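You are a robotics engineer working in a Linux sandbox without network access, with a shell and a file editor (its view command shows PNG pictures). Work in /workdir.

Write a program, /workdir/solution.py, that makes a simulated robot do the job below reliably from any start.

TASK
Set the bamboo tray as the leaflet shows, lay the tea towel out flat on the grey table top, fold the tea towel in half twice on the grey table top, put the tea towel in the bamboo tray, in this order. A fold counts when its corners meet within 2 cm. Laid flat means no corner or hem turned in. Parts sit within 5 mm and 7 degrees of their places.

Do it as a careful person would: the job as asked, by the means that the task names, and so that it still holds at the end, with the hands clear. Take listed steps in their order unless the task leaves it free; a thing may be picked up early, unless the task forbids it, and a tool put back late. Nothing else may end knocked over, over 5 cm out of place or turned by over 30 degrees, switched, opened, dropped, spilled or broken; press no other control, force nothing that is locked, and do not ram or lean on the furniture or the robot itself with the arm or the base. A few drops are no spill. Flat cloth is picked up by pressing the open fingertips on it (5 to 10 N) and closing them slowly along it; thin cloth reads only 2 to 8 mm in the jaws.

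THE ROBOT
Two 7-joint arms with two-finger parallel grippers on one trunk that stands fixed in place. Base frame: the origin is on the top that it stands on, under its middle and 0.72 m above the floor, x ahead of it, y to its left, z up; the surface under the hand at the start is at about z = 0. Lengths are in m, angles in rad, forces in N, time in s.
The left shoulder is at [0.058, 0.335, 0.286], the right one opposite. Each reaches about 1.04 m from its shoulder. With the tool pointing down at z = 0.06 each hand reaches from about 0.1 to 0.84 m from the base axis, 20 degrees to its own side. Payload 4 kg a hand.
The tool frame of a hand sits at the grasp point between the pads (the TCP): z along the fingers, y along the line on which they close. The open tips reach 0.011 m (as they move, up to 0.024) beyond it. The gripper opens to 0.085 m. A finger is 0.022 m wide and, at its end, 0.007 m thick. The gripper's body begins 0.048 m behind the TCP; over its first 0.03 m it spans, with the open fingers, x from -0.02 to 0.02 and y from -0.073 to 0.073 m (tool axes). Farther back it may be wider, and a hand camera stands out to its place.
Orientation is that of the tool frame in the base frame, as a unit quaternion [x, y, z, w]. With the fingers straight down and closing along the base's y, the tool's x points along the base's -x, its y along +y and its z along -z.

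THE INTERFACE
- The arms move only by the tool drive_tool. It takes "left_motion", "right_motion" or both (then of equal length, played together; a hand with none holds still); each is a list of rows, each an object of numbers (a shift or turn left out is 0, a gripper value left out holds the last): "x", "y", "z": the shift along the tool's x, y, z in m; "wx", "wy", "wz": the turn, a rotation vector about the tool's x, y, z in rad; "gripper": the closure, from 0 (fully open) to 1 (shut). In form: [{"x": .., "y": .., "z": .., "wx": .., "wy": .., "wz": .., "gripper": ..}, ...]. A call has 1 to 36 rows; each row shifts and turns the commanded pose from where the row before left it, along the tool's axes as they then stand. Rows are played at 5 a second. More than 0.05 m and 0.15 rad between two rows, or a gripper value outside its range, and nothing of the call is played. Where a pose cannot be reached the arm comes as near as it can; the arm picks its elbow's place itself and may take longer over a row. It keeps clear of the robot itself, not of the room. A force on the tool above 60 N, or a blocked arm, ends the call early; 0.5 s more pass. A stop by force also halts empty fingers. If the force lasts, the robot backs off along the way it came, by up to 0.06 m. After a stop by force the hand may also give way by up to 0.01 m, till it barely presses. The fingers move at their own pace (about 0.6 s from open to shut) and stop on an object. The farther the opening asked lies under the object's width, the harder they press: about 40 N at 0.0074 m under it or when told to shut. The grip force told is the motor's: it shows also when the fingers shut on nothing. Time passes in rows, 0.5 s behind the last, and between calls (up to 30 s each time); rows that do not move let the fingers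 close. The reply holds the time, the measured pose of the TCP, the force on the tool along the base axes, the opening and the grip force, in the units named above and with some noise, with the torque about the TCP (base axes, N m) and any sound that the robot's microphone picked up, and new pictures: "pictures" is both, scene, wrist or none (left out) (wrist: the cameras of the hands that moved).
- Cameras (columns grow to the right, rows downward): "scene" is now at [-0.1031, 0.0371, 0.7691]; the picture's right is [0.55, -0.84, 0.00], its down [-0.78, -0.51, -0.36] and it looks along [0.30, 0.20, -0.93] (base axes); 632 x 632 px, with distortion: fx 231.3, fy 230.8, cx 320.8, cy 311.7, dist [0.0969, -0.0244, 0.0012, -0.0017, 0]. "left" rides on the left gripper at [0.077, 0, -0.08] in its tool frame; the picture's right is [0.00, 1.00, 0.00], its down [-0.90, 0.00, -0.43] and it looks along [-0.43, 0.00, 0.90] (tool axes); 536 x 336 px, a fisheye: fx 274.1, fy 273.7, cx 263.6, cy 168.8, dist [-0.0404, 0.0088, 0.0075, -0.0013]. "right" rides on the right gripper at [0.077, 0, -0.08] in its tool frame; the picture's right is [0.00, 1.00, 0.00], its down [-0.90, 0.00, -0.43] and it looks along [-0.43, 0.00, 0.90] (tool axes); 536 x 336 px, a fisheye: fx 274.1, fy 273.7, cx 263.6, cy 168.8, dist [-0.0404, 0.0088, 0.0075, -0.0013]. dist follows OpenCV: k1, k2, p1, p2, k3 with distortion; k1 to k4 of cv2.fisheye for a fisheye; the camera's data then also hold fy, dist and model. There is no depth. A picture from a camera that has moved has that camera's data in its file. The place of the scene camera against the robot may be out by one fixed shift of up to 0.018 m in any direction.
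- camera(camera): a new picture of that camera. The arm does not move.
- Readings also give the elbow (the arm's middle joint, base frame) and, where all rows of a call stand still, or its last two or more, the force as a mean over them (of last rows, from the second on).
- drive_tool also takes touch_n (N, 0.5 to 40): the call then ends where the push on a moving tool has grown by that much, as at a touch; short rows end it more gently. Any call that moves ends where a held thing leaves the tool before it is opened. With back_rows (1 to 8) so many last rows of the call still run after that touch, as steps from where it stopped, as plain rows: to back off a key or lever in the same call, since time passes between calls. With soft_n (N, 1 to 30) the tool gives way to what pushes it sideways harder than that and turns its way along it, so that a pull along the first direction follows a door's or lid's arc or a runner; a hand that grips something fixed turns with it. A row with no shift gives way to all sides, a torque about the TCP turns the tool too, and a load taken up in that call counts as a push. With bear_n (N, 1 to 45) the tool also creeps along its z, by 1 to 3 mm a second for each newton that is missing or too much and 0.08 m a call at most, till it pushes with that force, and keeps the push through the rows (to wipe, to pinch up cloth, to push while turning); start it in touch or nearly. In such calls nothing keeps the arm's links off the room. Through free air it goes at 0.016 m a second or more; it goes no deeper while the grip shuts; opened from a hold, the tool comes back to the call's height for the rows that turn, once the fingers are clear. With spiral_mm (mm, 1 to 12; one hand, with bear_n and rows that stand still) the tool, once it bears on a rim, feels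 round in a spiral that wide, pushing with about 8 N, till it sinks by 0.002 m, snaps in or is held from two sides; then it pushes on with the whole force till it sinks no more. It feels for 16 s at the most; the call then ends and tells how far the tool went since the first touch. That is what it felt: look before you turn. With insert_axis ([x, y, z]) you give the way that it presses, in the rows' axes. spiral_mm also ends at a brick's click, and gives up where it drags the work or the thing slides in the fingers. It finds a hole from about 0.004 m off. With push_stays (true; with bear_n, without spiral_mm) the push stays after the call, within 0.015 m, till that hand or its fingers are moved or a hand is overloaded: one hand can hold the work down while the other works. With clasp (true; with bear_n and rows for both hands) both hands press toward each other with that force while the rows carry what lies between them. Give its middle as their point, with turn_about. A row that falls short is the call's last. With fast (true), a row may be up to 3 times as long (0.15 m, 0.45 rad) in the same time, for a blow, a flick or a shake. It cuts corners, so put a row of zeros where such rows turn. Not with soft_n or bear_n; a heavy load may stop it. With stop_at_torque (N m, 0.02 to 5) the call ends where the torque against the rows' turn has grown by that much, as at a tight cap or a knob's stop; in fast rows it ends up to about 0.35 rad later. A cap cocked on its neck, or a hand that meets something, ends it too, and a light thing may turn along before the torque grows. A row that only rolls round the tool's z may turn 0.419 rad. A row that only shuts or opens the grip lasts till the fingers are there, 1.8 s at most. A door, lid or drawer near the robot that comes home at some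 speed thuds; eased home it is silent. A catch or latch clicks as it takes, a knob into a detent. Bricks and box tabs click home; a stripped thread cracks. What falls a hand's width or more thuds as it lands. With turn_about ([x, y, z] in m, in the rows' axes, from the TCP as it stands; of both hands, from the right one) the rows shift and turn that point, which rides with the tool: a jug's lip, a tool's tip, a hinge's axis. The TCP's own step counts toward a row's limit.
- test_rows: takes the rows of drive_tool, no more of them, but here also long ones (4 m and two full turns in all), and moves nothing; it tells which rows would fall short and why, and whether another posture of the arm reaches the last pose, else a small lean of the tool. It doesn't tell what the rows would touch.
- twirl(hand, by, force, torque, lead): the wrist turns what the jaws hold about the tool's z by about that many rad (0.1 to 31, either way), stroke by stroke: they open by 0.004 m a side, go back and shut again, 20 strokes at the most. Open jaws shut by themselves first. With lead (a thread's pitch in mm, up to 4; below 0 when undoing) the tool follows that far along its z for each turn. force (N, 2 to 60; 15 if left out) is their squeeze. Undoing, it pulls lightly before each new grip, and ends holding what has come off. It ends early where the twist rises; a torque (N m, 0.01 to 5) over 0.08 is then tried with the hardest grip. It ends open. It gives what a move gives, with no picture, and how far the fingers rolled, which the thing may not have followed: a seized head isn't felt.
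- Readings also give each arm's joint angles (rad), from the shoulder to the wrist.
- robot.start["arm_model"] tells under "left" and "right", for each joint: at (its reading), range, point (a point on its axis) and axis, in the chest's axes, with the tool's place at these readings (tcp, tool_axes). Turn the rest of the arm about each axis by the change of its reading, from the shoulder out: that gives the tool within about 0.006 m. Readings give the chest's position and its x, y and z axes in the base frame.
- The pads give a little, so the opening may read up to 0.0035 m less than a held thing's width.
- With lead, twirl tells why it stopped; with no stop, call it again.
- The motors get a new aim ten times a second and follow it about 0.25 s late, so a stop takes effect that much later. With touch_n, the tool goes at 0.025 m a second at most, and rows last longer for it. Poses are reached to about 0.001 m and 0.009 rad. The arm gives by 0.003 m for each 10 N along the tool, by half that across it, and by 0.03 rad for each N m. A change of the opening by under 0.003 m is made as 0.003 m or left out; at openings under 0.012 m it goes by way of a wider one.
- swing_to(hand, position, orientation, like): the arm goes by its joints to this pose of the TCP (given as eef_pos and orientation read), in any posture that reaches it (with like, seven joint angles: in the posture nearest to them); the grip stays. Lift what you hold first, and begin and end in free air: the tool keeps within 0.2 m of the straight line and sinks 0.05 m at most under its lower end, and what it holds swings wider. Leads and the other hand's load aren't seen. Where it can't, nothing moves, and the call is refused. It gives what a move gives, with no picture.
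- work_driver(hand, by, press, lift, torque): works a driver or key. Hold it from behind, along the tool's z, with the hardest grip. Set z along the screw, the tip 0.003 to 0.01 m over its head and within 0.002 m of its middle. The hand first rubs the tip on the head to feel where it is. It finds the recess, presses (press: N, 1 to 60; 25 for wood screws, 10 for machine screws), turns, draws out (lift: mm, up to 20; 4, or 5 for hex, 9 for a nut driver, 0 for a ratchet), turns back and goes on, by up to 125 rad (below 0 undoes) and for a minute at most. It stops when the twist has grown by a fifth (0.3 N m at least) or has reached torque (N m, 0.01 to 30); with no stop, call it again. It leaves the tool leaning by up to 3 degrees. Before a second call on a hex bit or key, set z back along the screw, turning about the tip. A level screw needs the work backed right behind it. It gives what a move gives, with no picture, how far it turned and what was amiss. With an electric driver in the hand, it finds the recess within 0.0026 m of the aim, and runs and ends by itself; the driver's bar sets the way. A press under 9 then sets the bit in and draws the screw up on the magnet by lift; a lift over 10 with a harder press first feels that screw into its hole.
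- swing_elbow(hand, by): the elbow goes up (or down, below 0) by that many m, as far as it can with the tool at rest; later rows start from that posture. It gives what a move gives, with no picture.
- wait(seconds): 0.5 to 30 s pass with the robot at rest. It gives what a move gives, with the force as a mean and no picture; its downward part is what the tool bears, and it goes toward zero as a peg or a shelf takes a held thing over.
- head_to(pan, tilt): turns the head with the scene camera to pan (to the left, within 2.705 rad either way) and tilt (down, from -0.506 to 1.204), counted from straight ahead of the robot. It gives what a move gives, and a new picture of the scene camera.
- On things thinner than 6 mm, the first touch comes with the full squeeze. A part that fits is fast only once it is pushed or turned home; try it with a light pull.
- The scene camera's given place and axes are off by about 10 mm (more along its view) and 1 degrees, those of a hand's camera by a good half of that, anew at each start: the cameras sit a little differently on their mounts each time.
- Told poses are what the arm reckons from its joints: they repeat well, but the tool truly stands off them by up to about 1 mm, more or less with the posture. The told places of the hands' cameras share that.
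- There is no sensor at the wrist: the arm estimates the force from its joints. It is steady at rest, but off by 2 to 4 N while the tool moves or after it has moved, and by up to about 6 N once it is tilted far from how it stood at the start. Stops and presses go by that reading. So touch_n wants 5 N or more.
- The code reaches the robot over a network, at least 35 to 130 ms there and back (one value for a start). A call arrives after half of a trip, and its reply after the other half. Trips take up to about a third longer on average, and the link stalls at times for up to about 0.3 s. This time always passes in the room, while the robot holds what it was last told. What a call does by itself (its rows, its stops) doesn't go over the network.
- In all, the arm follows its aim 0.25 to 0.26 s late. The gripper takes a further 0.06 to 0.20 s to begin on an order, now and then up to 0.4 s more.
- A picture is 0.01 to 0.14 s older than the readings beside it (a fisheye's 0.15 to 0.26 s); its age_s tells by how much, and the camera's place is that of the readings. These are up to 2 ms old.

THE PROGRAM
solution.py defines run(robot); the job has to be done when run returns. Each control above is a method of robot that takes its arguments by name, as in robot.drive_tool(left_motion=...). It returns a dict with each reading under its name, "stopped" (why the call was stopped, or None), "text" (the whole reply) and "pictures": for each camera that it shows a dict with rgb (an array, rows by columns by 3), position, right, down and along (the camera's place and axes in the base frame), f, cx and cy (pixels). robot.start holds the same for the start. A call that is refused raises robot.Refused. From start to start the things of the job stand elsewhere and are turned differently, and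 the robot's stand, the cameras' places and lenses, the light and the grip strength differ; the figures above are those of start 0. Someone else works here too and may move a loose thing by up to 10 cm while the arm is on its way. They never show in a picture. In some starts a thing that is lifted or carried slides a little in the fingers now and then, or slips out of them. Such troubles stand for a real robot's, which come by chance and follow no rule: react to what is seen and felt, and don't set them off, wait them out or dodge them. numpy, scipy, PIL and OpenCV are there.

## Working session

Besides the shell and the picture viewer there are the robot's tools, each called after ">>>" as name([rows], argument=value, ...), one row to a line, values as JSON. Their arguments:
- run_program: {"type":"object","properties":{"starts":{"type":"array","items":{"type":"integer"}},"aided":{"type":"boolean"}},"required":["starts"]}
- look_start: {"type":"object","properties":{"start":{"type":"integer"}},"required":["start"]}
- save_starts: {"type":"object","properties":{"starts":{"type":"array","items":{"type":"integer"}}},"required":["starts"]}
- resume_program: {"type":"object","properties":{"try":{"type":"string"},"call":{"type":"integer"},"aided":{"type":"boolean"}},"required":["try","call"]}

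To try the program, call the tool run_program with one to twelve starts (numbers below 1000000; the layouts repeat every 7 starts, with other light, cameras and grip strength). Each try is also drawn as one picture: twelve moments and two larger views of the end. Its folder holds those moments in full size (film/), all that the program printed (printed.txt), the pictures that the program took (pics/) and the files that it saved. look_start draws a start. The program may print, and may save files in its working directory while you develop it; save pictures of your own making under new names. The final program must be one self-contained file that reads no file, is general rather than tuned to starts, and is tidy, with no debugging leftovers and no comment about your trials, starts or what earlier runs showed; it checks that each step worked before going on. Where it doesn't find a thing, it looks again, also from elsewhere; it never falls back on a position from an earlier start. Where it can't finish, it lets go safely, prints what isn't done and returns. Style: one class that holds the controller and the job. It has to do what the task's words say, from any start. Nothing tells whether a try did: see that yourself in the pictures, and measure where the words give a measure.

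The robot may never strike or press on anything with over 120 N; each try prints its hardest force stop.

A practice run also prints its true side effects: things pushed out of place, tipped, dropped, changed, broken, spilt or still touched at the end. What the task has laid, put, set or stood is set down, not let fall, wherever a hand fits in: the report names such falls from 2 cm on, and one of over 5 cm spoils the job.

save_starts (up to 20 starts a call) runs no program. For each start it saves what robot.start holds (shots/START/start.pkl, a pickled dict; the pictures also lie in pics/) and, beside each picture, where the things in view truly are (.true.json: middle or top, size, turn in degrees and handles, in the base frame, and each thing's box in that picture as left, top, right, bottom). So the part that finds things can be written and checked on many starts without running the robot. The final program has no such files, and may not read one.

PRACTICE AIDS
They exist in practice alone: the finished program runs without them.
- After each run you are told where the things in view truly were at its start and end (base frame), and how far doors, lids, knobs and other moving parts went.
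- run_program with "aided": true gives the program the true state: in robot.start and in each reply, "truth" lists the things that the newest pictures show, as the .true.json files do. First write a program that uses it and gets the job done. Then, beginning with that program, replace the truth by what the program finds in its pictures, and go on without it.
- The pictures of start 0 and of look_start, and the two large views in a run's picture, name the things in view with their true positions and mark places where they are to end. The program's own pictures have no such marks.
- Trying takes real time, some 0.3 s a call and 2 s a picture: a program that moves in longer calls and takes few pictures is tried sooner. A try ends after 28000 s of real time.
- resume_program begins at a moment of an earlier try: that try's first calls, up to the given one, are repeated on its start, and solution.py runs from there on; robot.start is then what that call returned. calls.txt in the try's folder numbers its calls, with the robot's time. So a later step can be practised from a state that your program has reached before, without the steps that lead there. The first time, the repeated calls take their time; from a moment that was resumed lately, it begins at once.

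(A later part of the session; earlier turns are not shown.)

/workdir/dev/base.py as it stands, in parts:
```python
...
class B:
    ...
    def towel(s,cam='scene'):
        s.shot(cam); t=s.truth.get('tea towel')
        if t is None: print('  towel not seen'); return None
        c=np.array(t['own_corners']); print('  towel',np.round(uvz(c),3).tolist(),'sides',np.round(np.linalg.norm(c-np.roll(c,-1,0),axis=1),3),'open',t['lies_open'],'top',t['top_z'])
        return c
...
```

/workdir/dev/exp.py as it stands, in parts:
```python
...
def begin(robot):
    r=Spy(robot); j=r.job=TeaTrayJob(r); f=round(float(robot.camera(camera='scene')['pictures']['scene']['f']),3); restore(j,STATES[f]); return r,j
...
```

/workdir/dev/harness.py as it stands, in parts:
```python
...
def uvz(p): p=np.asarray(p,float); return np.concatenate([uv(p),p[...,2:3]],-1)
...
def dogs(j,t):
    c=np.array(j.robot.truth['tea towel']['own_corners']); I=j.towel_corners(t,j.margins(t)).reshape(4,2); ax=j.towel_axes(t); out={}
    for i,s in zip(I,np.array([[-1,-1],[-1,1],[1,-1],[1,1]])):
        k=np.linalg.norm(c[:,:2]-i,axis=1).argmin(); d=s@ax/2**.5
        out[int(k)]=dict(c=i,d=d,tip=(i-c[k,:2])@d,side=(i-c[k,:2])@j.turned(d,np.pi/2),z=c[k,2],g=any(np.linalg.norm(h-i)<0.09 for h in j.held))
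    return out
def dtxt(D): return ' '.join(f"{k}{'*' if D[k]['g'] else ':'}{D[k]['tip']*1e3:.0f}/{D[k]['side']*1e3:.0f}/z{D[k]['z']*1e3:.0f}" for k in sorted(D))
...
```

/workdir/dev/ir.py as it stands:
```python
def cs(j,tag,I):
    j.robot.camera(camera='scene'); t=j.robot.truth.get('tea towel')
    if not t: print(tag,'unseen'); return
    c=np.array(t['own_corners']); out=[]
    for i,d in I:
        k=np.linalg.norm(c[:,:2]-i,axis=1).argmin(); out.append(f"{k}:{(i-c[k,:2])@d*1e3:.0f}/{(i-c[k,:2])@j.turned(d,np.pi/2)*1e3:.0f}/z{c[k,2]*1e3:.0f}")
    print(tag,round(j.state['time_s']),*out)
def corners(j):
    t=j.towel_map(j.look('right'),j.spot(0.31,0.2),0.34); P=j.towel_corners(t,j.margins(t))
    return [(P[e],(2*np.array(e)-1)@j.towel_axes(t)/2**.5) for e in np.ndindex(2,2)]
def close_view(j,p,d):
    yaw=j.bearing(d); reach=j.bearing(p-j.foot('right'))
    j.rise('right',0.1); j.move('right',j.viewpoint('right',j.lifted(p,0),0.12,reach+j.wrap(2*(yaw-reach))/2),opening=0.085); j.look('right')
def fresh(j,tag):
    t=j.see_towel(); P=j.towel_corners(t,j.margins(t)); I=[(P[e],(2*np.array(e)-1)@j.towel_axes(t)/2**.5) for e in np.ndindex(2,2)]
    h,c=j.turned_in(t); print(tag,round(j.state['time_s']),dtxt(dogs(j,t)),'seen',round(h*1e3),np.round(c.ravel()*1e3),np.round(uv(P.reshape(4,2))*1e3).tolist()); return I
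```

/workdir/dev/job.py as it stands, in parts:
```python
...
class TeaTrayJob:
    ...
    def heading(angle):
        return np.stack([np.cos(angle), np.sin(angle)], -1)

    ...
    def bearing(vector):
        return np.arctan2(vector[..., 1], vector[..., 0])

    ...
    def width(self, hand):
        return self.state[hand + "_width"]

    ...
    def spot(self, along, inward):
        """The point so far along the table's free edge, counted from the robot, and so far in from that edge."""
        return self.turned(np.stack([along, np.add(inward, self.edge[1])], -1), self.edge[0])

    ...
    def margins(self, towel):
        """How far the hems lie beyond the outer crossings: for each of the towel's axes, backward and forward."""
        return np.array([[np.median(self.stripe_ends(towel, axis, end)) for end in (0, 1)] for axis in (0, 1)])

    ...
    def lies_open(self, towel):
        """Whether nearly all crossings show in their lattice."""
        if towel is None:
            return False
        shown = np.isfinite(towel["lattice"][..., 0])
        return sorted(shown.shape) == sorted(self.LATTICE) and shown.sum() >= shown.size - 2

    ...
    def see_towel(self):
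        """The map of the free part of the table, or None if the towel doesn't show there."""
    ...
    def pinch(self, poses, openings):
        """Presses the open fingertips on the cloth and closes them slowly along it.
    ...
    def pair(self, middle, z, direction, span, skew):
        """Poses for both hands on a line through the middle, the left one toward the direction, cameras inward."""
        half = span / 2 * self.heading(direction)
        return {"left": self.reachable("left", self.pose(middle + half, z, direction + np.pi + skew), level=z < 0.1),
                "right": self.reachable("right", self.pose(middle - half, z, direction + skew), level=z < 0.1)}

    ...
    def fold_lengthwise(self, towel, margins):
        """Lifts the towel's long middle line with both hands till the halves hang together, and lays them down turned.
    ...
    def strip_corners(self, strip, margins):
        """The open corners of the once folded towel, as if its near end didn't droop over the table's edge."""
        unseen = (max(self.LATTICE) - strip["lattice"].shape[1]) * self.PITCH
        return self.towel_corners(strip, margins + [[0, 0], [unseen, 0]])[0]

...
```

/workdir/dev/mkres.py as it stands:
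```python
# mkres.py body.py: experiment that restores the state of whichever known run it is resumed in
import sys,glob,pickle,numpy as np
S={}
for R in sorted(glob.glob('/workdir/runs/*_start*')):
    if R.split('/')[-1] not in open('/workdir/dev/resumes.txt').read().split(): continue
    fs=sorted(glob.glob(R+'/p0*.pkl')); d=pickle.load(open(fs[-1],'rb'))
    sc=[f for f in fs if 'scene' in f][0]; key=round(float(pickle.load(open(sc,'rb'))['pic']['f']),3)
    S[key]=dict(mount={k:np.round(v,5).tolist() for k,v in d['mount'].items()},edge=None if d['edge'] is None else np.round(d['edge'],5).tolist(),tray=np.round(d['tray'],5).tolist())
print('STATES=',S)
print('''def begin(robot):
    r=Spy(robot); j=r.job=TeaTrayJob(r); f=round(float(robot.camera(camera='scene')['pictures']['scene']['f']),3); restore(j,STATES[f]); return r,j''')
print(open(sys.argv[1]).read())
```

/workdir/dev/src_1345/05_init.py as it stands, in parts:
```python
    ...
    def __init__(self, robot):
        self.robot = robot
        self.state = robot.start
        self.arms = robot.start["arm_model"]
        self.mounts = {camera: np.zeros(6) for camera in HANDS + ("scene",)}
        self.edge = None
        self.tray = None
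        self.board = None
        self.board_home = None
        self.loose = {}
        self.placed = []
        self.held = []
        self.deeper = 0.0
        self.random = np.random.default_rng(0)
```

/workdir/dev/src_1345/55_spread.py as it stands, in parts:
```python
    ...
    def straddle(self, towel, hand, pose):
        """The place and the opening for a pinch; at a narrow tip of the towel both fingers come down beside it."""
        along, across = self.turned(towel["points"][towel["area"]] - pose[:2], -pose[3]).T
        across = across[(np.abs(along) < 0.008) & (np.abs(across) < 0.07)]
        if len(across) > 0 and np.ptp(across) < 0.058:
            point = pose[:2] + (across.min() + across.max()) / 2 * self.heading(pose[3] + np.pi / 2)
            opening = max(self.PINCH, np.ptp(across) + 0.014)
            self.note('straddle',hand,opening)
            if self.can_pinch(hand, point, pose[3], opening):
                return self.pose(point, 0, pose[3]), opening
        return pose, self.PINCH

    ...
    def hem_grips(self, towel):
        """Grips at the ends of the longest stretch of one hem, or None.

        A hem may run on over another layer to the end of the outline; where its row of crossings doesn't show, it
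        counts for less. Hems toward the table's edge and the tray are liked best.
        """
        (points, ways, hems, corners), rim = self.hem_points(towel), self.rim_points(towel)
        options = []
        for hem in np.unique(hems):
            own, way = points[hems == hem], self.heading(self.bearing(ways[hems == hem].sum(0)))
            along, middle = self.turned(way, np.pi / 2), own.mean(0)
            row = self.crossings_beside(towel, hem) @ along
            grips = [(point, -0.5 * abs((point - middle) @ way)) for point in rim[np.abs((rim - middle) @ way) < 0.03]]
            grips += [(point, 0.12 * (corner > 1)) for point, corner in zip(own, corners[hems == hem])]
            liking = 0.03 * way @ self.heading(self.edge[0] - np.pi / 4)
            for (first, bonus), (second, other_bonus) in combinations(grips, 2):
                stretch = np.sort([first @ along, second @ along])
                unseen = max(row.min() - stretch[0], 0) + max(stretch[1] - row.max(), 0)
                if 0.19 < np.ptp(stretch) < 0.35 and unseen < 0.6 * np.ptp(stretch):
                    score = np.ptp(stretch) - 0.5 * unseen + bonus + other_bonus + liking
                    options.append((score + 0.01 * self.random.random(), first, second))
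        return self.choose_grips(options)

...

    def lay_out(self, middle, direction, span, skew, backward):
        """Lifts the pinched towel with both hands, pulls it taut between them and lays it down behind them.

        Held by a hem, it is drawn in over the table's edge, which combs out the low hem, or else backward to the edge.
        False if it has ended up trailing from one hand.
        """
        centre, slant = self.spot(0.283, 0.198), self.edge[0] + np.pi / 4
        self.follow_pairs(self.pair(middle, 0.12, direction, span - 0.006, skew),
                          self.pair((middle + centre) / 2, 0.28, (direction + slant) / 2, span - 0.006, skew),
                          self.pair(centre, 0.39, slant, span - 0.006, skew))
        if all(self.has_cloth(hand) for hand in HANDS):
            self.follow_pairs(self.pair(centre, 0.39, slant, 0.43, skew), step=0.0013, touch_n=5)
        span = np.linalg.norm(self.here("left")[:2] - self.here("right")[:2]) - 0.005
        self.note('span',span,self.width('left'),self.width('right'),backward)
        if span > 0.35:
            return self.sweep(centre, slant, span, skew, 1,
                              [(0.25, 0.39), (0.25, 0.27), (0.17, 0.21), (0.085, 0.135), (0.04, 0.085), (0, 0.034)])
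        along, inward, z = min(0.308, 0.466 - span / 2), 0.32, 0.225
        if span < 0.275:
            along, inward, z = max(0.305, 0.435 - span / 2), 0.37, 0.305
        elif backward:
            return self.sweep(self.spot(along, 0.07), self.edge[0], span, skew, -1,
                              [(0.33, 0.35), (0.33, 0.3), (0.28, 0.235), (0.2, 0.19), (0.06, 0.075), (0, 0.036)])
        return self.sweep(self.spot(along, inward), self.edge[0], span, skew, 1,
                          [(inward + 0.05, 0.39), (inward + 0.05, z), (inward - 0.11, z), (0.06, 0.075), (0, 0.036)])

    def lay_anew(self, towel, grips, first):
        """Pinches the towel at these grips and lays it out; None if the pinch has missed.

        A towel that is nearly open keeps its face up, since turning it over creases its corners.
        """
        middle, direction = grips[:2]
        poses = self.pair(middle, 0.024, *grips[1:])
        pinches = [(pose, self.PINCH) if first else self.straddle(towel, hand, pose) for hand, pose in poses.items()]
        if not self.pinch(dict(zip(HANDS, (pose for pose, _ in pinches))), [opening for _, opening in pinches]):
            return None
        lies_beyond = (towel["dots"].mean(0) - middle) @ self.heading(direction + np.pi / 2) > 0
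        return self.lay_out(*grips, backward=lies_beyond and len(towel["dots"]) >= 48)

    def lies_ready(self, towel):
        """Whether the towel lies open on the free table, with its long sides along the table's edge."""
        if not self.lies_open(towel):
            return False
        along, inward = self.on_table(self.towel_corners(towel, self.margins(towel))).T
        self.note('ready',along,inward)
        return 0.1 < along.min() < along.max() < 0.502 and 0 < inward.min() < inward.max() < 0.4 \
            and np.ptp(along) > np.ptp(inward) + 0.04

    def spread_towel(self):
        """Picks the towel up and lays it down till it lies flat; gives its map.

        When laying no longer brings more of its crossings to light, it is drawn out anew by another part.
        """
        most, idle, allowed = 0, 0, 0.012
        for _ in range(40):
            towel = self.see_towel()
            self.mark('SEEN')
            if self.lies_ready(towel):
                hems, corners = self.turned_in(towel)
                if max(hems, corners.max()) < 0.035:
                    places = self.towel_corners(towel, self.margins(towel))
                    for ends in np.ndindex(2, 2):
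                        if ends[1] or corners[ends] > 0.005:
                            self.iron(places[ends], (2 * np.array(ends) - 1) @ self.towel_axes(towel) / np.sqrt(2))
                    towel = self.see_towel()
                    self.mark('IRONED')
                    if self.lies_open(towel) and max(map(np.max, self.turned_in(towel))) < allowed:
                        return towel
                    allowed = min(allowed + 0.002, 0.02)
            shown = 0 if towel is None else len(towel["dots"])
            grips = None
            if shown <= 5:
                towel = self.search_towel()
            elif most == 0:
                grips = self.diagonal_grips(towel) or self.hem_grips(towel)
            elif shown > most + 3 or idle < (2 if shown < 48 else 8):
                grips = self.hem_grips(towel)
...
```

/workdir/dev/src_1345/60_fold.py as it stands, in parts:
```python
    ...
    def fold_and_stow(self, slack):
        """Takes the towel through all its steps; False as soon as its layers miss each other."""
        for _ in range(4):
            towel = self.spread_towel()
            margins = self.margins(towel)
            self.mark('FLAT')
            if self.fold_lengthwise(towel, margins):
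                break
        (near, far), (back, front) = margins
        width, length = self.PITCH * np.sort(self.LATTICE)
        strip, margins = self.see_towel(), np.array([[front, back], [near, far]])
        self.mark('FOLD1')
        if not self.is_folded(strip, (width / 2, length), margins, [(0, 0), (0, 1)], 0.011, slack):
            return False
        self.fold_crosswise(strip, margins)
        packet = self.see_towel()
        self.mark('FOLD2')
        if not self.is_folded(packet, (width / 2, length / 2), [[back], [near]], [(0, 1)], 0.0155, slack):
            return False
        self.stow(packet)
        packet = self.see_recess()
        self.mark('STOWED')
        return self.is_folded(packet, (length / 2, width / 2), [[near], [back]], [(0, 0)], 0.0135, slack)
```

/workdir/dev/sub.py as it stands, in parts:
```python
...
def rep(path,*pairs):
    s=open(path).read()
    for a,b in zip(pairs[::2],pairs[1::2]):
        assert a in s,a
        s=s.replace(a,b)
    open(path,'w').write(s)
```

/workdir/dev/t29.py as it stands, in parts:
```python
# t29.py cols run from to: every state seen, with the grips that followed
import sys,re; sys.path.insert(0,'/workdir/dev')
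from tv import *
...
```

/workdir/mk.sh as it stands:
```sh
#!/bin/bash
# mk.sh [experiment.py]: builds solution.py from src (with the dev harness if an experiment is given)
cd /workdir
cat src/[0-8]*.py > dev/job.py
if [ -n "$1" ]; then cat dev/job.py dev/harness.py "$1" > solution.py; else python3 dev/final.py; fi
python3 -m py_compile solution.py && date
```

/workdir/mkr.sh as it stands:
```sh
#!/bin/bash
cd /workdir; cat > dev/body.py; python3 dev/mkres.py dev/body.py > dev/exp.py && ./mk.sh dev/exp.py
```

```bash
cd /workdir && cat > /tmp/e.py <<'E'
import sys; sys.path.insert(0,'/workdir/dev')
from sub import *
S='/workdir/src/55_spread.py'
rep(S,'np.ptp(across) < 0.058','np.ptp(across) < 0.05',
'''        counts for less. Hems toward the table's edge and the tray are liked best.
''','''        counts for less. Hems toward the table's edge and the tray are liked best, but of an open towel the far one.
''',
'''        options = []
        for hem in np.unique(hems):''','''        liked, options = self.heading(self.edge[0] + np.pi / 4 * (1 if self.lies_open(towel) else -1)), []
        for hem in np.unique(hems):''',
'''            liking = 0.03 * way @ self.heading(self.edge[0] - np.pi / 4)
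''','',
'+ other_bonus + liking','+ other_bonus + 0.03 * way @ liked',
'def lay_out(self, middle, direction, span, skew, backward):','def lay_out(self, middle, direction, span, skew, long_hem):',
"self.width('right'),backward)","self.width('right'),self.backward)",
'if span < 0.275:','if span < 0.275 and not long_hem:',
'elif backward:','elif self.backward:',
'self.spot(along, 0.07)','self.spot(along - 0.008, 0.07)',
'''        lies_beyond = (towel["dots"].mean(0) - middle) @ self.heading(direction + np.pi / 2) > 0
        return self.lay_out(*grips, backward=lies_beyond and len(towel["dots"]) >= 48)
''','''        beyond = (towel["dots"] - middle) @ self.heading(direction + np.pi / 2)
        self.backward = len(beyond) >= 48 and beyond.mean() > 0 and not self.backward
        return self.lay_out(*grips, long_hem=len(beyond) >= 45 and np.ptp(beyond) < 0.27)
''',
'along.max() < 0.502','along.max() < 0.507',
'most, idle, allowed = 0, 0, 0.012','most, idle, allowed = 0, 0, 0.006',
'allowed = min(allowed + 0.002, 0.02)','allowed = min(allowed + 0.004, 0.02)')
rep('/workdir/src/05_init.py','        self.deeper = 0.0\n','        self.deeper = 0.0\n        self.backward = False\n')
rep('/workdir/src/60_fold.py','[(0, 1)], 0.0155, slack','[(0, 1)], 0.0165, slack','[(0, 0)], 0.0135, slack','[(0, 0)], 0.0155, slack')
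E
python3 /tmp/e.py; echo "070_start145 070_start138 070_start139 070_start137" >> dev/resumes.txt; sed -n '/^26[0-9] /,/^282 /p' runs/070_start145/log.txt | cut -c1-260; python3 dev/t29.py 6 070_145:260:290 070_138:260:290 070_139:365:430; cat dev/t18.py | head -30
```

```text
260 drive_tool t461/810  r[0.433, -0.0136, 0.0754] w0.0752 F[1.6, -0.2, -1.2] q[1.1, 1.1, -0.3, 0.8, 0.2, 1.2, -1.2] 
261 drive_tool t462/811  r[0.4334, -0.0134, 0.1508] w0.0752 F[1.3, 1.4, -1.0] q[1.1, 1.0, -0.3, 0.7, 0.2, 1.4, -1.2] 
262 drive_tool t465/813  r[0.3571, -0.1619, 0.3846] w0.0853 F[0.7, 0.5, -0.5] q[0.8, 0.7, -0.4, 0.7, 0.3, 1.8, -0.3] 
263 wait t466/814 {'seconds': 0.5} 
264 camera right towel [[0.111, -0.274, 0.001], [0.101, 0.004, 0.01], [0.458, 0.027, 0.016], [0.464, -0.239, 0.002]] 0.99 0.016
NOTE missing [2.0, 1.0, 1.0, 3.0, 0.0, -1.0] [-2.0, 8.0, 3.0, 5.0]
NOTE ready [[0.1129, 0.4651], [0.0971, 0.4556]] [[0.0886, 0.1212], [0.37, 0.3974]]
NOTE X iron 264 0:-3/1/z1 1*7/-2/z10 2*6/9/z16 3:1/1/z2 seen 3/8 
NOTE missing [2.0, 1.0, 1.0, 3.0, 0.0, -1.0] [-2.0, 8.0, 3.0, 5.0]
NOTE REP FLAT 264  z [1, 10, 16, 2] 0.99 0.016
265 drive_tool t468/817  l[0.6819, -0.0191, 0.3293] w0.0551 F[1.1, -2.3, -1.4] q[-0.4, 0.4, -0.1, 1.3, 0.0, 1.4, -0.5] r[0.3572, -0.1614, 0.3841] w0.0551 F[0.8, 0.6, -0.6] q[0.8, 0.7, -0.4, 0.7, 0.3, 1.8, -0.3] 
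266 drive_tool t475/824  l[0.4299, -0.0961, 0.0377] w0.0551 F[0.4, -2.2, -0.1] q[-0.1, 0.6, -0.5, 2.2, 0.7, 0.5, 1.6] r[0.1343, -0.1227, 0.0382] w0.0551 F[0.4, 1.5, -1.2] q[1.0, 0.6, -0.3, 2.1, 0.4, 0.4, -1.1] 
267 drive_tool t476/826 {'touch_n': 5} l[0.43, -0.0965, 0.0235] w0.0551 F[0.2, -1.0, -0.7] q[-0.1, 0.7, -0.5, 2.2, 0.8, 0.4, 1.6] r[0.1354, -0.1248, 0.0244] w0.0551 F[0.3, 1.0, 0.3] q[1.0, 0.6, -0.3, 2.1, 0.4, 0.4, -1.1] 
268 drive_tool t485/862 {'bear_n': 8} l[0.4299, -0.0968, 0.0255] w0.0025 F[-1.7, -1.7, 8.1] q[-0.1, 0.7, -0.5, 2.2, 0.8, 0.4, 1.6] r[0.1368, -0.1235, 0.0258] w0.0029 F[0.8, 1.0, 8.0] q[1.0, 0.6, -0.3, 2.1, 0.4, 0.4, -1.1] 
269 drive_tool t485/866  l[0.4295, -0.0966, 0.0305] w0.0025 F[-1.7, -2.6, -1.5] q[-0.1, 0.6, -0.5, 2.2, 0.8, 0.4, 1.6] r[0.1354, -0.1238, 0.0302] w0.0029 F[2.1, 1.9, 0.3] q[1.0, 0.6, -0.3, 2.1, 0.4, 0.4, -1.1] 
270 drive_tool t488/879  l[0.4303, -0.0959, 0.1895] w0.0025 F[-1.2, -3.0, -2.2] q[-0.4, 0.3, -0.8, 2.0, 0.3, 0.9, 1.7] r[0.135, -0.1249, 0.19] w0.0025 F[0.1, 1.4, -0.8] q[0.7, 0.3, -0.6, 1.9, 0.2, 0.9, -0.6] 
271 drive_tool t490/890  l[0.3653, -0.0751, 0.1903] w0.0025 F[0.9, -0.4, -1.8] q[-0.2, 0.2, -0.7, 2.2, 0.1, 0.9, 1.0] r[0.1559, -0.2848, 0.1899] w0.0022 F[0.8, 2.0, -0.7] q[0.2, 0.3, -0.7, 2.0, 0.3, 0.9, 0.5] 
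272 drive_tool t495/918  l[0.3992, -0.021, 0.0336] w0.0025 F[0.4, -3.4, -0.5] q[0.1, 0.5, -0.3, 2.5, 0.7, 0.3, -0.2] r[0.3994, -0.317, 0.0377] w0.0025 F[-0.4, -0.5, 7.9] q[0.4, 1.0, -0.6, 1.2, 0.6, 1.0, 1.2] 
273 drive_tool t498/928  l[0.399, -0.0207, 0.034] w0.0302 F[-0.3, -2.4, -0.8] q[0.1, 0.5, -0.3, 2.5, 0.7, 0.3, -0.2] r[0.3997, -0.3166, 0.0389] w0.0299 F[1.4, 0.0, 0.0] q[0.4, 1.0, -0.6, 1.2, 0.6, 1.1, 1.2] 
274 drive_tool t499/934  l[0.4124, -0.0201, 0.0349] w0.0302 F[-1.7, -3.0, 1.7] q[-0.0, 0.5, -0.3, 2.5, 0.7, 0.2, -0.2] r[0.412, -0.3177, 0.0297] w0.0299 F[2.0, -0.7, 1.9] q[0.4, 1.1, -0.6, 1.2, 0.6, 1.1, 1.3] 
275 drive_tool t501/940 {'bear_n': 8} l[0.4125, -0.02, 0.0294] w0.0302 F[-1.1, -2.3, 2.3] q[0.0, 0.5, -0.2, 2.5, 0.8, 0.2, -0.2] r[0.4126, -0.3181, 0.0258] w0.0302 F[-0.1, -0.4, 7.0] q[0.4, 1.1, -0.6, 1.2, 0.6, 1.0, 1.3] 
276 drive_tool t502/944  l[0.4132, -0.0204, 0.0847] w0.0302 F[0.2, -1.9, -2.9] q[-0.3, 0.4, -0.6, 2.4, 0.5, 0.4, 0.0] r[0.4125, -0.3159, 0.0795] w0.0299 F[1.5, 0.4, -1.6] q[0.4, 1.0, -0.6, 1.2, 0.6, 1.2, 1.3] 
277 drive_tool t506/947  l[0.6813, -0.0192, 0.3296] w0.0853 F[-1.8, -3.4, -0.5] q[-0.6, 0.4, -0.5, 1.3, 0.2, 1.5, -0.6] 
278 drive_tool t507/948  r[0.4123, -0.3164, 0.1502] w0.0299 F[1.1, 1.2, -1.7] q[0.4, 0.9, -0.7, 1.1, 0.5, 1.3, 1.3] 
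279 drive_tool t510/952  r[0.3572, -0.1585, 0.3843] w0.0853 F[0.9, -0.9, -2.0] q[0.9, 0.7, -0.4, 0.7, 0.2, 1.8, -0.3] 
280 wait t512/953 {'seconds': 0.5} 
281 camera right towel [[0.291, -0.349, 0.001], [0.298, -0.344, 0.011], [0.298, 0.009, 0.008], [0.356, -0.027, 0.001]] 0.48 0.025
NOTE REP FOLD1 281 01:7/4|13 23:59/-36|69 z [1, 11, 8, 1] 0.48 0.025
NOTE X folded [4.0, -12.0] 8.0 [4.0, 9.0]
282 drive_tool t515/958  r[0.3574, -0.2812, 0.04] w0.0853 F[0.8, 1.0, -0.5] q[0.8, 0.9, -0.0, 1.5, 0.0, 0.8, -1.5] 
# t18.py cols H res run:n ... close views
import sys; sys.path.insert(0,'/workdir/dev')
from tv import *
ims=[]
for a in sys.argv[4:]:
    R,n=a.split(':'); R=glob.glob('/workdir/runs/'+R.replace('_','_start'))[0]; j=job(R); j.note=lambda *a:None
    v=load(j,glob.glob(R+f'/p{int(n):04d}_*.pkl')[0]); c=np.array(v['truth']['tea towel']['own_corners']); H,res=float(sys.argv[2]),float(sys.argv[3]); m=uv(np.array(v['truth']['tea towel']['centre']))
    g=j.grid(m,H,res)[::-1]; im=bgr(j.sample(v,j.lifted(g[...,:1]*U+g[...,1:]*V,0.005))); im=(im*(150/max(60,j.table_colour(v).mean()))).clip(0,255).astype(np.uint8)
    px=lambda p:(int(round((uv(p)[0]-m[0]+H)/res)),int(round((m[1]+H-uv(p)[1])/res)))
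    for k,p in enumerate(c): cv2.circle(im,px(p),2,[(0,0,255),(0,160,0),(255,0,0),(0,0,0)][k],-1)
    cv2.putText(im,a,(2,12),0,0.45,(0,0,0),1); ims.append(im)
mont(ims,int(sys.argv[1]))
```

View /workdir/v/a.png

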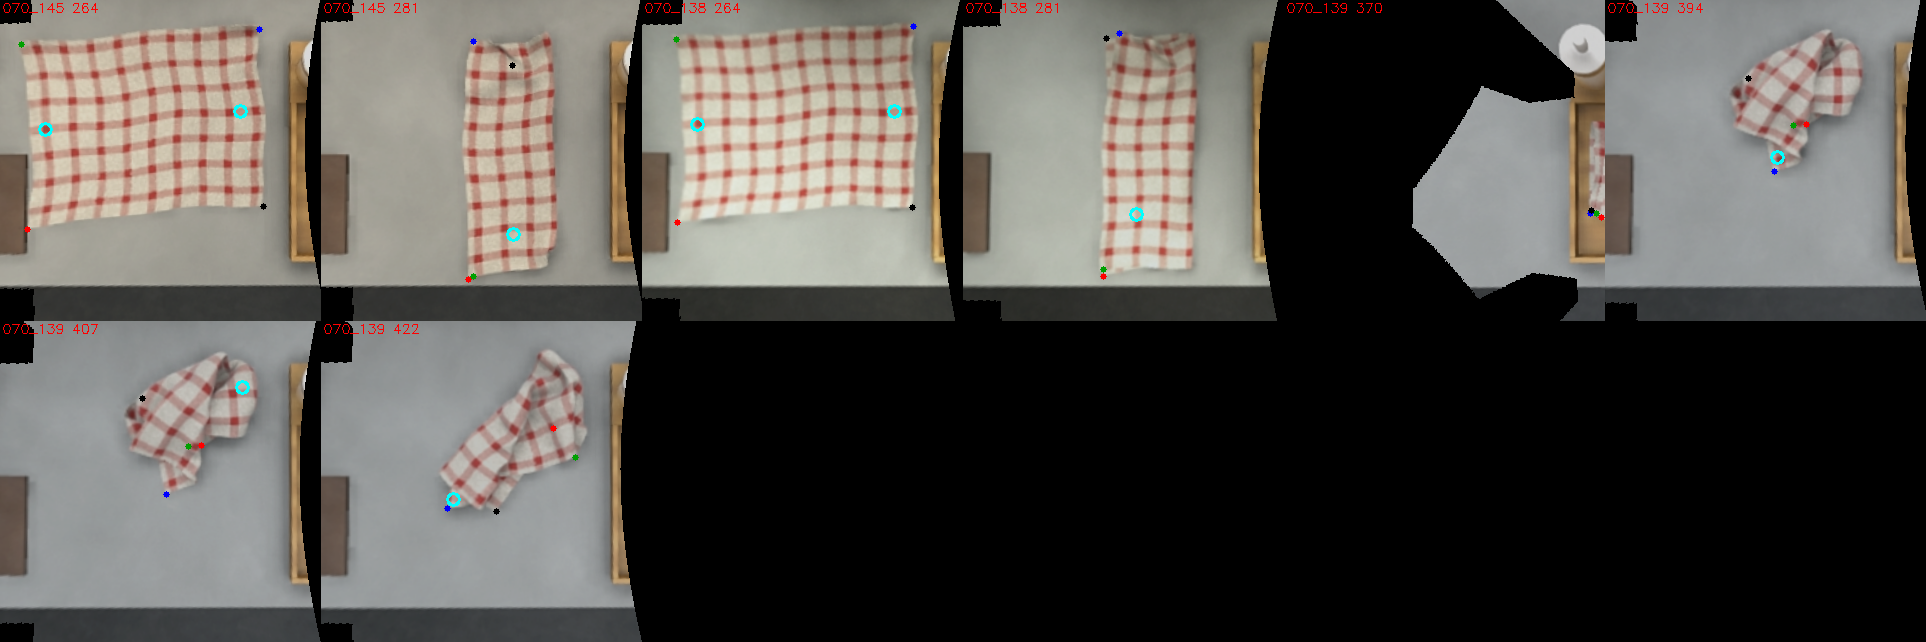

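```bash
cd /workdir && (cat dev/ir.py; cat <<'E'
def fold1(j):
    t=j.see_towel(); m=j.margins(t); j.fold_lengthwise(t,m); (near,far),(back,front)=m
    s=j.see_towel(); m=np.array([[front,back],[near,far]]); rep(j,'FOLD1'); print('fold1',j.robot.n,np.round(uvz(j.robot.truth['tea towel']['own_corners']),3).tolist(),int(np.isnan(s['lattice'][...,0]).sum()))
    return s,m
def undo(j,s,m,inset,op):
    near,far=j.strip_corners(s,m); d=j.bearing(far-near); mid=(near+far)/2-inset*j.heading(d+np.pi/2); span=np.linalg.norm(far-near)-0.05
    ok=j.pinch(j.pair(mid,0.024,d,span,0),[op,op]); print('pinch',ok,j.width('left'),j.width('right'))
    if ok: j.backward=False; j.lay_out(mid,d,span,0,True)
    t=j.see_towel(); rep(j,'UNDO'); print('undo',j.robot.n,j.robot.truth['tea towel']['lies_open'],j.lies_open(t))
    if j.lies_open(t): print(dtxt(dogs(j,t)))
def run(robot):
    r,j=begin(robot)
    s,m=fold1(j); undo(j,s,m,0.028,0.036)
E
) | ./mkr.sh
```

```text
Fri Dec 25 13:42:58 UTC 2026
```

>>> resume_program(try="070_start145", call=264, aided=true)

```text
start 145: the program ran to its end; ended at 538 s after 34 calls; force stops 0; side effects: none; picture: runs/071_start145/film.png
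truly, at the start (base frame, m): brewing cup middle [0.388, 0.118, 0.037], turned 35.0 degrees; steel infuser middle [0.258, 0.025, 0.032], turned 35.0 degrees; china lid middle [0.379, 0.01, 0.021], turned 35.0 degrees; tasting bowl middle [0.306, -0.042, 0.027], turned 35.0 degrees; sample jar middle [0.446, 0.054, 0.032], turned 35.0 degrees; sand timer middle [0.32, 0.075, 0.042], turned 35.0 degrees; tea towel middle [0.588, 0.655, 0.017], its own corners [[0.648, 0.542, 0.001], [0.746, 0.611, 0.001], [0.558, 0.821, 0.001], [0.446, 0.727, 0.001]], 43% lying open; grey table top top [0.235, 0.289, 0.0], turned -135.0 degrees; bamboo tray top [0.589, 0.309, 0.006], turned 45.0 degrees; short parts board middle [0.346, 0.039, 0.003], turned 35.0 degrees; tasting leaflet middle [0.223, 0.575, 0.133], turned 53.0 degrees; bamboo tray middle [0.56, 0.338, 0.012], turned 45.0 degrees
truly, at the end (base frame, m): brewing cup middle [0.413, 0.354, 0.037], turned 63.0 degrees; steel infuser middle [0.412, 0.353, 0.052], turned 84.0 degrees; china lid middle [0.412, 0.353, 0.086], turned 64.0 degrees; tasting bowl middle [0.468, 0.41, 0.027], turned 64.0 degrees; sample jar middle [0.517, 0.458, 0.032], turned 64.0 degrees; sand timer middle [0.554, 0.495, 0.042], turned 64.0 degrees; tea towel middle [0.367, 0.145, 0.005], its own corners [[0.457, -0.011, 0.001], [0.436, -0.03, 0.005], [0.213, 0.24, 0.009], [0.218, 0.242, 0.001]], 47% lying open; grey table top top [0.235, 0.289, 0.0], turned -135.0 degrees; bamboo tray top [0.589, 0.309, 0.006], turned 45.0 degrees; bamboo tray middle [0.56, 0.338, 0.012], turned 45.0 degrees; tasting leaflet middle [0.223, 0.575, 0.133], turned 53.0 degrees
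fold1 21 [[0.32, -0.337, 0.001], [0.288, -0.34, 0.008], [0.32, 0.014, 0.014], [0.337, 0.014, 0.001]] 2
pinch False 0.0403 0.0403
undo 33 0.47 False
```

```bash
cd /workdir; cut -c1-250 runs/071_start145/log.txt | sed -n '6,45p'; python3 dev/t18.py 4 0.22 0.001 071_145:21 071_145:33 070_145:264 070_140:282
```

```text
6 drive_tool t477/10  l[0.4296, -0.096, 0.0378] w0.0551 F[0.3, -1.0, 0.3] q[-0.1, 0.6, -0.5, 2.2, 0.7, 0.5, 1.6] r[0.1362, -0.1235, 0.0358] w0.0551 F[1.0, 0.6, -0.6] q[1.0, 0.6, -0.3, 2.1, 0.4, 0.4, -1.1] 
7 drive_tool t478/11 {'touch_n': 5} l[0.4298, -0.0964, 0.0237] w0.0551 F[-1.0, -2.1, 1.2] q[-0.1, 0.7, -0.5, 2.2, 0.8, 0.4, 1.6] r[0.1349, -0.1239, 0.0241] w0.0551 F[0.5, 0.4, 0.0] q[1.0, 0.6, -0.3, 2.1, 0.4, 0.4, -1.1] 
8 drive_tool t487/34 {'bear_n': 8} l[0.43, -0.0965, 0.0258] w0.0061 F[-2.3, -2.4, 7.9] q[-0.1, 0.7, -0.5, 2.2, 0.8, 0.4, 1.6] r[0.1366, -0.1235, 0.0256] w0.0032 F[2.9, 1.5, 8.4] q[1.0, 0.6, -0.3, 2.1, 0.4, 0.4, -1.1] 
9 drive_tool t488/38  l[0.4297, -0.0962, 0.0302] w0.0025 F[-1.8, -2.8, -1.2] q[-0.1, 0.6, -0.5, 2.2, 0.8, 0.4, 1.6] r[0.1351, -0.1239, 0.0299] w0.0032 F[1.6, 2.8, -1.0] q[1.0, 0.6, -0.3, 2.1, 0.4, 0.4, -1.1] 
10 drive_tool t491/44  l[0.43, -0.0967, 0.1904] w0.0025 F[-1.8, -4.8, -3.0] q[-0.4, 0.3, -0.8, 2.0, 0.3, 0.9, 1.7] r[0.1339, -0.1238, 0.1904] w0.0032 F[2.6, 1.6, -2.2] q[0.8, 0.3, -0.6, 2.0, 0.2, 0.9, -0.6] 
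11 drive_tool t492/51  l[0.3654, -0.075, 0.1901] w0.0025 F[1.2, -3.3, 0.3] q[-0.2, 0.2, -0.7, 2.2, 0.1, 0.9, 1.0] r[0.1564, -0.2843, 0.19] w0.0029 F[0.3, 2.7, -0.1] q[0.2, 0.3, -0.7, 2.0, 0.3, 0.9, 0.5] 
12 drive_tool t498/71  l[0.3973, -0.0226, 0.0354] w0.0025 F[0.1, -5.6, 1.9] q[0.1, 0.5, -0.3, 2.5, 0.7, 0.3, -0.2] r[0.3983, -0.3188, 0.0344] w0.0029 F[-1.9, 2.2, 2.4] q[0.4, 1.0, -0.6, 1.3, 0.6, 1.0, 1.2] 
13 drive_tool t500/77  l[0.3983, -0.0203, 0.0339] w0.0302 F[-1.5, -3.4, 0.4] q[0.1, 0.5, -0.3, 2.5, 0.7, 0.3, -0.2] r[0.3984, -0.3199, 0.0344] w0.0299 F[2.0, 0.6, -0.9] q[0.4, 1.0, -0.6, 1.3, 0.6, 1.0, 1.2] 
14 drive_tool t502/82  l[0.4111, -0.0215, 0.0357] w0.0302 F[-1.1, -3.5, -0.3] q[-0.0, 0.5, -0.3, 2.5, 0.7, 0.2, -0.2] r[0.4122, -0.3192, 0.035] w0.0299 F[1.3, 0.7, 0.4] q[0.4, 1.1, -0.6, 1.2, 0.6, 1.1, 1.3] 
15 drive_tool t503/86 {'bear_n': 8} l[0.411, -0.0214, 0.0264] w0.0302 F[-1.7, -1.6, 7.8] q[0.1, 0.6, -0.2, 2.5, 0.8, 0.2, -0.2] r[0.4127, -0.319, 0.0257] w0.0302 F[0.3, 0.6, 8.8] q[0.4, 1.1, -0.6, 1.2, 0.6, 1.1, 1.3] 
16 drive_tool t504/89  l[0.4113, -0.0222, 0.083] w0.0302 F[0.1, -1.9, 0.1] q[-0.2, 0.4, -0.6, 2.4, 0.5, 0.4, 0.0] r[0.4118, -0.3188, 0.079] w0.0299 F[-0.1, 0.6, -0.9] q[0.4, 1.0, -0.6, 1.2, 0.6, 1.2, 1.3] 
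17 drive_tool t508/92  l[0.6818, -0.0188, 0.3278] w0.0853 F[0.3, -1.7, -0.6] q[-0.6, 0.4, -0.4, 1.3, 0.2, 1.4, -0.6] 
18 drive_tool t510/93  r[0.4108, -0.3182, 0.1501] w0.0299 F[1.1, 1.2, -1.2] q[0.4, 0.9, -0.7, 1.1, 0.5, 1.3, 1.3] 
19 drive_tool t513/96  r[0.3567, -0.1606, 0.3845] w0.0853 F[1.8, 0.6, -0.8] q[0.9, 0.7, -0.4, 0.7, 0.2, 1.8, -0.3] 
20 wait t514/96 {'seconds': 0.5} 
21 camera right towel [[0.32, -0.337, 0.001], [0.288, -0.34, 0.008], [0.32, 0.014, 0.014], [0.337, 0.014, 0.001]] 0.47 0.036
NOTE REP FOLD1 21 01:-32/-4|33 23:17/0|21 z [1, 8, 14, 1] 0.47 0.036
22 drive_tool t516/99  l[0.6814, -0.0187, 0.3277] w0.0364 F[0.3, -1.8, -0.6] q[-0.6, 0.4, -0.4, 1.3, 0.2, 1.4, -0.6] r[0.3567, -0.1606, 0.3844] w0.0364 F[1.4, 0.6, -0.1] q[0.9, 0.7, -0.4, 0.7, 0.2, 1.8, -0.3] 
23 drive_tool t520/103  l[0.3366, -0.0103, 0.0391] w0.0364 F[-1.6, -0.8, -0.2] q[0.2, 0.5, -0.4, 2.5, 0.7, 0.3, -0.4] r[0.3106, -0.3154, 0.0376] w0.0364 F[1.5, 0.3, -1.1] q[0.4, 0.9, -0.6, 1.6, 0.6, 0.8, 1.1] 
24 drive_tool t522/107 {'touch_n': 5} l[0.3384, -0.011, 0.0273] w0.0364 F[-0.5, 0.3, 0.2] q[0.3, 0.6, -0.4, 2.5, 0.7, 0.4, -0.4] r[0.3126, -0.3176, 0.0268] w0.0364 F[-0.3, 0.7, 0.3] q[0.4, 0.9, -0.6, 1.6, 0.6, 0.8, 1.1] 
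25 drive_tool t525/119 {'bear_n': 8} l[0.338, -0.0107, 0.0285] w0.0072 F[-1.3, 0.2, 9.4] q[0.3, 0.6, -0.4, 2.5, 0.7, 0.4, -0.4] r[0.3147, -0.3162, 0.0272] w0.0007 F[-1.6, 2.1, 7.0] q[0.4, 0.9, -0.6, 1.6, 0.6, 0.8, 1.1] 
26 drive_tool t526/123  l[0.3379, -0.011, 0.0342] w0.0022 F[-0.7, -0.6, -1.2] q[0.3, 0.6, -0.4, 2.5, 0.7, 0.4, -0.4] r[0.3132, -0.3178, 0.0312] w0.0004 F[1.0, -0.1, -0.4] q[0.4, 0.9, -0.6, 1.6, 0.6, 0.8, 1.1] stopped in row 1 (right hand): the held t
27 drive_tool t527/127  l[0.3379, -0.0109, 0.0341] w0.0403 F[-0.6, -0.6, -1.3] q[0.3, 0.6, -0.4, 2.5, 0.7, 0.4, -0.4] r[0.3133, -0.318, 0.0313] w0.0403 F[1.0, 0.0, -0.5] q[0.4, 0.9, -0.6, 1.6, 0.6, 0.8, 1.1] 
28 drive_tool t528/130  l[0.3366, -0.0188, 0.084] w0.0403 F[0.7, -0.1, -2.7] q[0.1, 0.4, -0.6, 2.4, 0.5, 0.6, -0.2] r[0.3133, -0.3183, 0.082] w0.0403 F[2.0, 0.4, -2.0] q[0.3, 0.8, -0.6, 1.6, 0.6, 0.9, 1.1] 
29 drive_tool t532/133  l[0.6814, -0.0196, 0.3299] w0.0853 F[-0.7, -3.1, -0.6] q[-0.5, 0.4, -0.3, 1.3, 0.1, 1.4, -0.6] 
30 drive_tool t533/134  r[0.3131, -0.3182, 0.1495] w0.0403 F[0.8, 1.4, -1.0] q[0.3, 0.7, -0.7, 1.5, 0.5, 1.1, 1.2] 
31 drive_tool t536/136  r[0.3574, -0.1602, 0.3854] w0.0853 F[1.4, 0.3, -2.3] q[0.9, 0.7, -0.3, 0.7, 0.2, 1.8, -0.3] 
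32 wait t537/136 {'seconds': 0.5} 
33 camera right towel [[0.315, -0.331, 0.001], [0.287, -0.33, 0.005], [0.32, 0.019, 0.009], [0.325, 0.017, 0.001]] 0.47 0.032
NOTE REP UNDO 33 01:-28/1|29 23:5/-2|10 z [1, 5, 9, 1] 0.47 0.032
```

View /workdir/v/a.png

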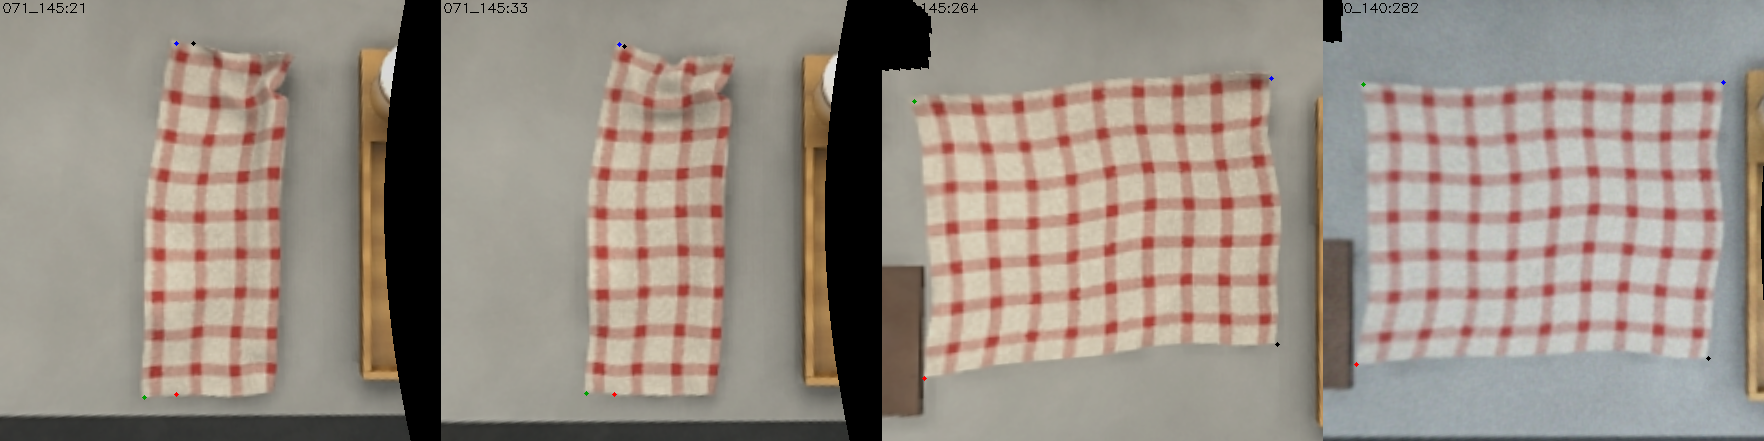

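```bash
cd /workdir && (cat dev/ir.py; cat <<'E'
def fold1(j,t=None):
    t=t or j.see_towel(); m=j.margins(t); j.fold_lengthwise(t,m); (near,far),(back,front)=m
    s=j.see_towel(); m=np.array([[front,back],[near,far]]); rep(j,'FOLD1'); print('fold1',j.robot.n,np.round(uvz(j.robot.truth['tea towel']['own_corners']),3).tolist(),int(np.isnan(s['lattice'][...,0]).sum()))
    return s,m
def undo(j,s,m,inset,op):
    near,far=j.strip_corners(s,m); d=j.bearing(far-near); mid=(near+far)/2-inset*j.heading(d+np.pi/2); span=np.linalg.norm(far-near)-0.05
    ok=j.pinch(j.pair(mid,0.024,d,span,0),[op,op]); print('pinch',ok,j.width('left'),j.width('right'))
    if ok: j.backward=False; j.lay_out(mid,d,span,0,True)
    t=j.see_towel(); rep(j,'UNDO'); print('undo',j.robot.n,j.robot.truth['tea towel']['lies_open'],j.lies_open(t))
    if j.lies_open(t): print(dtxt(dogs(j,t)))
E
) > dev/ir2.py; (cat dev/ir2.py; cat <<'E'
def run(robot):
    r,j=begin(robot)
    s,m=fold1(j); undo(j,s,m,0.034,0.055)
E
) | ./mkr.sh
```

```text
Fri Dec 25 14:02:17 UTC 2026
```

>>> resume_program(try="070_start145", call=264, aided=true)

```text
start 145: the program ran to its end; ended at 564 s after 40 calls; force stops 0; side effects: none; picture: runs/072_start145/film.png
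truly, at the start (base frame, m): brewing cup middle [0.388, 0.118, 0.037], turned 35.0 degrees; steel infuser middle [0.258, 0.025, 0.032], turned 35.0 degrees; china lid middle [0.379, 0.01, 0.021], turned 35.0 degrees; tasting bowl middle [0.306, -0.042, 0.027], turned 35.0 degrees; sample jar middle [0.446, 0.054, 0.032], turned 35.0 degrees; sand timer middle [0.32, 0.075, 0.042], turned 35.0 degrees; tea towel middle [0.588, 0.655, 0.017], its own corners [[0.648, 0.542, 0.001], [0.746, 0.611, 0.001], [0.558, 0.821, 0.001], [0.446, 0.727, 0.001]], 43% lying open; grey table top top [0.235, 0.289, 0.0], turned -135.0 degrees; bamboo tray top [0.589, 0.309, 0.006], turned 45.0 degrees; short parts board middle [0.346, 0.039, 0.003], turned 35.0 degrees; tasting leaflet middle [0.223, 0.575, 0.133], turned 53.0 degrees; bamboo tray middle [0.56, 0.338, 0.012], turned 45.0 degrees
truly, at the end (base frame, m): brewing cup middle [0.413, 0.354, 0.037], turned 63.0 degrees; steel infuser middle [0.412, 0.353, 0.052], turned 84.0 degrees; china lid middle [0.412, 0.353, 0.086], turned 64.0 degrees; tasting bowl middle [0.468, 0.41, 0.027], turned 64.0 degrees; sample jar middle [0.517, 0.458, 0.032], turned 64.0 degrees; sand timer middle [0.554, 0.495, 0.042], turned 64.0 degrees; tea towel middle [0.301, 0.141, 0.003], its own corners [[0.277, -0.088, 0.001], [0.108, 0.109, 0.001], [0.315, 0.336, 0.001], [0.508, 0.187, 0.002]], 84% lying open; grey table top top [0.235, 0.289, 0.0], turned -135.0 degrees; bamboo tray top [0.589, 0.309, 0.006], turned 45.0 degrees; bamboo tray middle [0.56, 0.338, 0.012], turned 45.0 degrees; tasting leaflet middle [0.223, 0.575, 0.133], turned 53.0 degrees
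fold1 21 [[0.281, -0.342, 0.001], [0.281, -0.332, 0.009], [0.307, 0.023, 0.006], [0.365, -0.049, 0.001]] 5
pinch True 0.0029 0.0025
undo 39 0.84 False
```

```bash
cd /workdir; grep -E "^(8|9|10|12|2[5-9]|3[0-3]) |NOTE" runs/072_start145/log.txt | sed -E 's/ q\[[^]]*\]//g' | cut -c1-200; python3 dev/t18.py 4 0.22 0.001 072_145:21 072_145:39
```

```text
8 drive_tool t486/53 {'bear_n': 8} l[0.431, -0.0967, 0.0255] w0.0022 F[-1.3, -2.0, 8.1] r[0.1359, -0.1245, 0.0257] w0.0029 F[1.6, 1.6, 8.1] 
9 drive_tool t487/56  l[0.4305, -0.0963, 0.0311] w0.0022 F[0.4, -2.8, -1.0] r[0.1344, -0.1242, 0.0306] w0.0029 F[1.2, 1.1, -1.3] 
10 drive_tool t489/66  l[0.4294, -0.096, 0.1901] w0.0022 F[-0.5, -0.5, -1.6] r[0.1345, -0.124, 0.1904] w0.0029 F[0.3, 1.6, -1.5] 
12 drive_tool t497/109  l[0.3981, -0.0216, 0.0347] w0.0022 F[-1.0, -3.9, 0.0] r[0.3992, -0.3188, 0.0346] w0.0025 F[-0.8, 1.3, -0.3] 
NOTE REP FOLD1 21 01:-1/11|13 23:58/-72|93 z [1, 9, 6, 1] 0.49 0.026
25 drive_tool t529/206 {'bear_n': 8} l[0.3341, -0.006, 0.0287] w0.0029 F[-1.2, -2.5, 8.0] r[0.3132, -0.3091, 0.0265] w0.0072 F[-0.1, 0.8, 8.1] 
26 drive_tool t531/211  l[0.3341, -0.005, 0.0344] w0.0029 F[-1.9, -0.3, -1.0] r[0.3114, -0.3093, 0.0303] w0.0025 F[0.8, 1.2, -1.5] 
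27 drive_tool t534/227  l[0.3898, -0.0549, 0.3896] w0.0029 F[-0.5, -1.5, -1.2] r[0.177, -0.2683, 0.39] w0.0025 F[1.3, 0.6, -1.3] 
28 drive_tool t537/238 {'touch_n': 5} l[0.3975, -0.046, 0.3896] w0.0029 F[0.8, -5.5, -0.2] r[0.1693, -0.2762, 0.3898] w0.0025 F[2.1, 3.9, -1.5] stopped in row 12 (left hand): the force on the tool cha
NOTE span 0.3192 0.0029 0.0025 0.0
29 drive_tool t545/272  l[0.467, -0.1339, 0.1088] w0.0029 F[1.3, -2.6, 0.4] r[0.1473, -0.1347, 0.1071] w0.0025 F[0.8, -1.6, -1.9] 
30 drive_tool t547/279  l[0.4677, -0.041, 0.0367] w0.0029 F[0.1, -1.5, 0.4] r[0.1469, -0.0416, 0.0341] w0.0025 F[1.8, 0.2, -0.6] 
31 drive_tool t548/283  l[0.4677, -0.0412, 0.0366] w0.0302 F[-0.1, -0.8, 0.1] r[0.1467, -0.0417, 0.0342] w0.0295 F[0.6, 1.0, 0.4] 
32 drive_tool t550/289  l[0.4675, -0.0091, 0.0343] w0.0302 F[1.5, -3.1, 0.0] r[0.1471, -0.0094, 0.0351] w0.0295 F[1.8, -0.1, 0.2] 
33 drive_tool t552/295 {'bear_n': 8} l[0.4678, -0.0095, 0.0251] w0.0302 F[-0.2, -2.3, 5.3] r[0.1482, -0.0089, 0.0254] w0.0299 F[-0.4, -1.1, 8.2] 
NOTE REP UNDO 39  z [1, 1, 1, 2] 0.84 0.025
```

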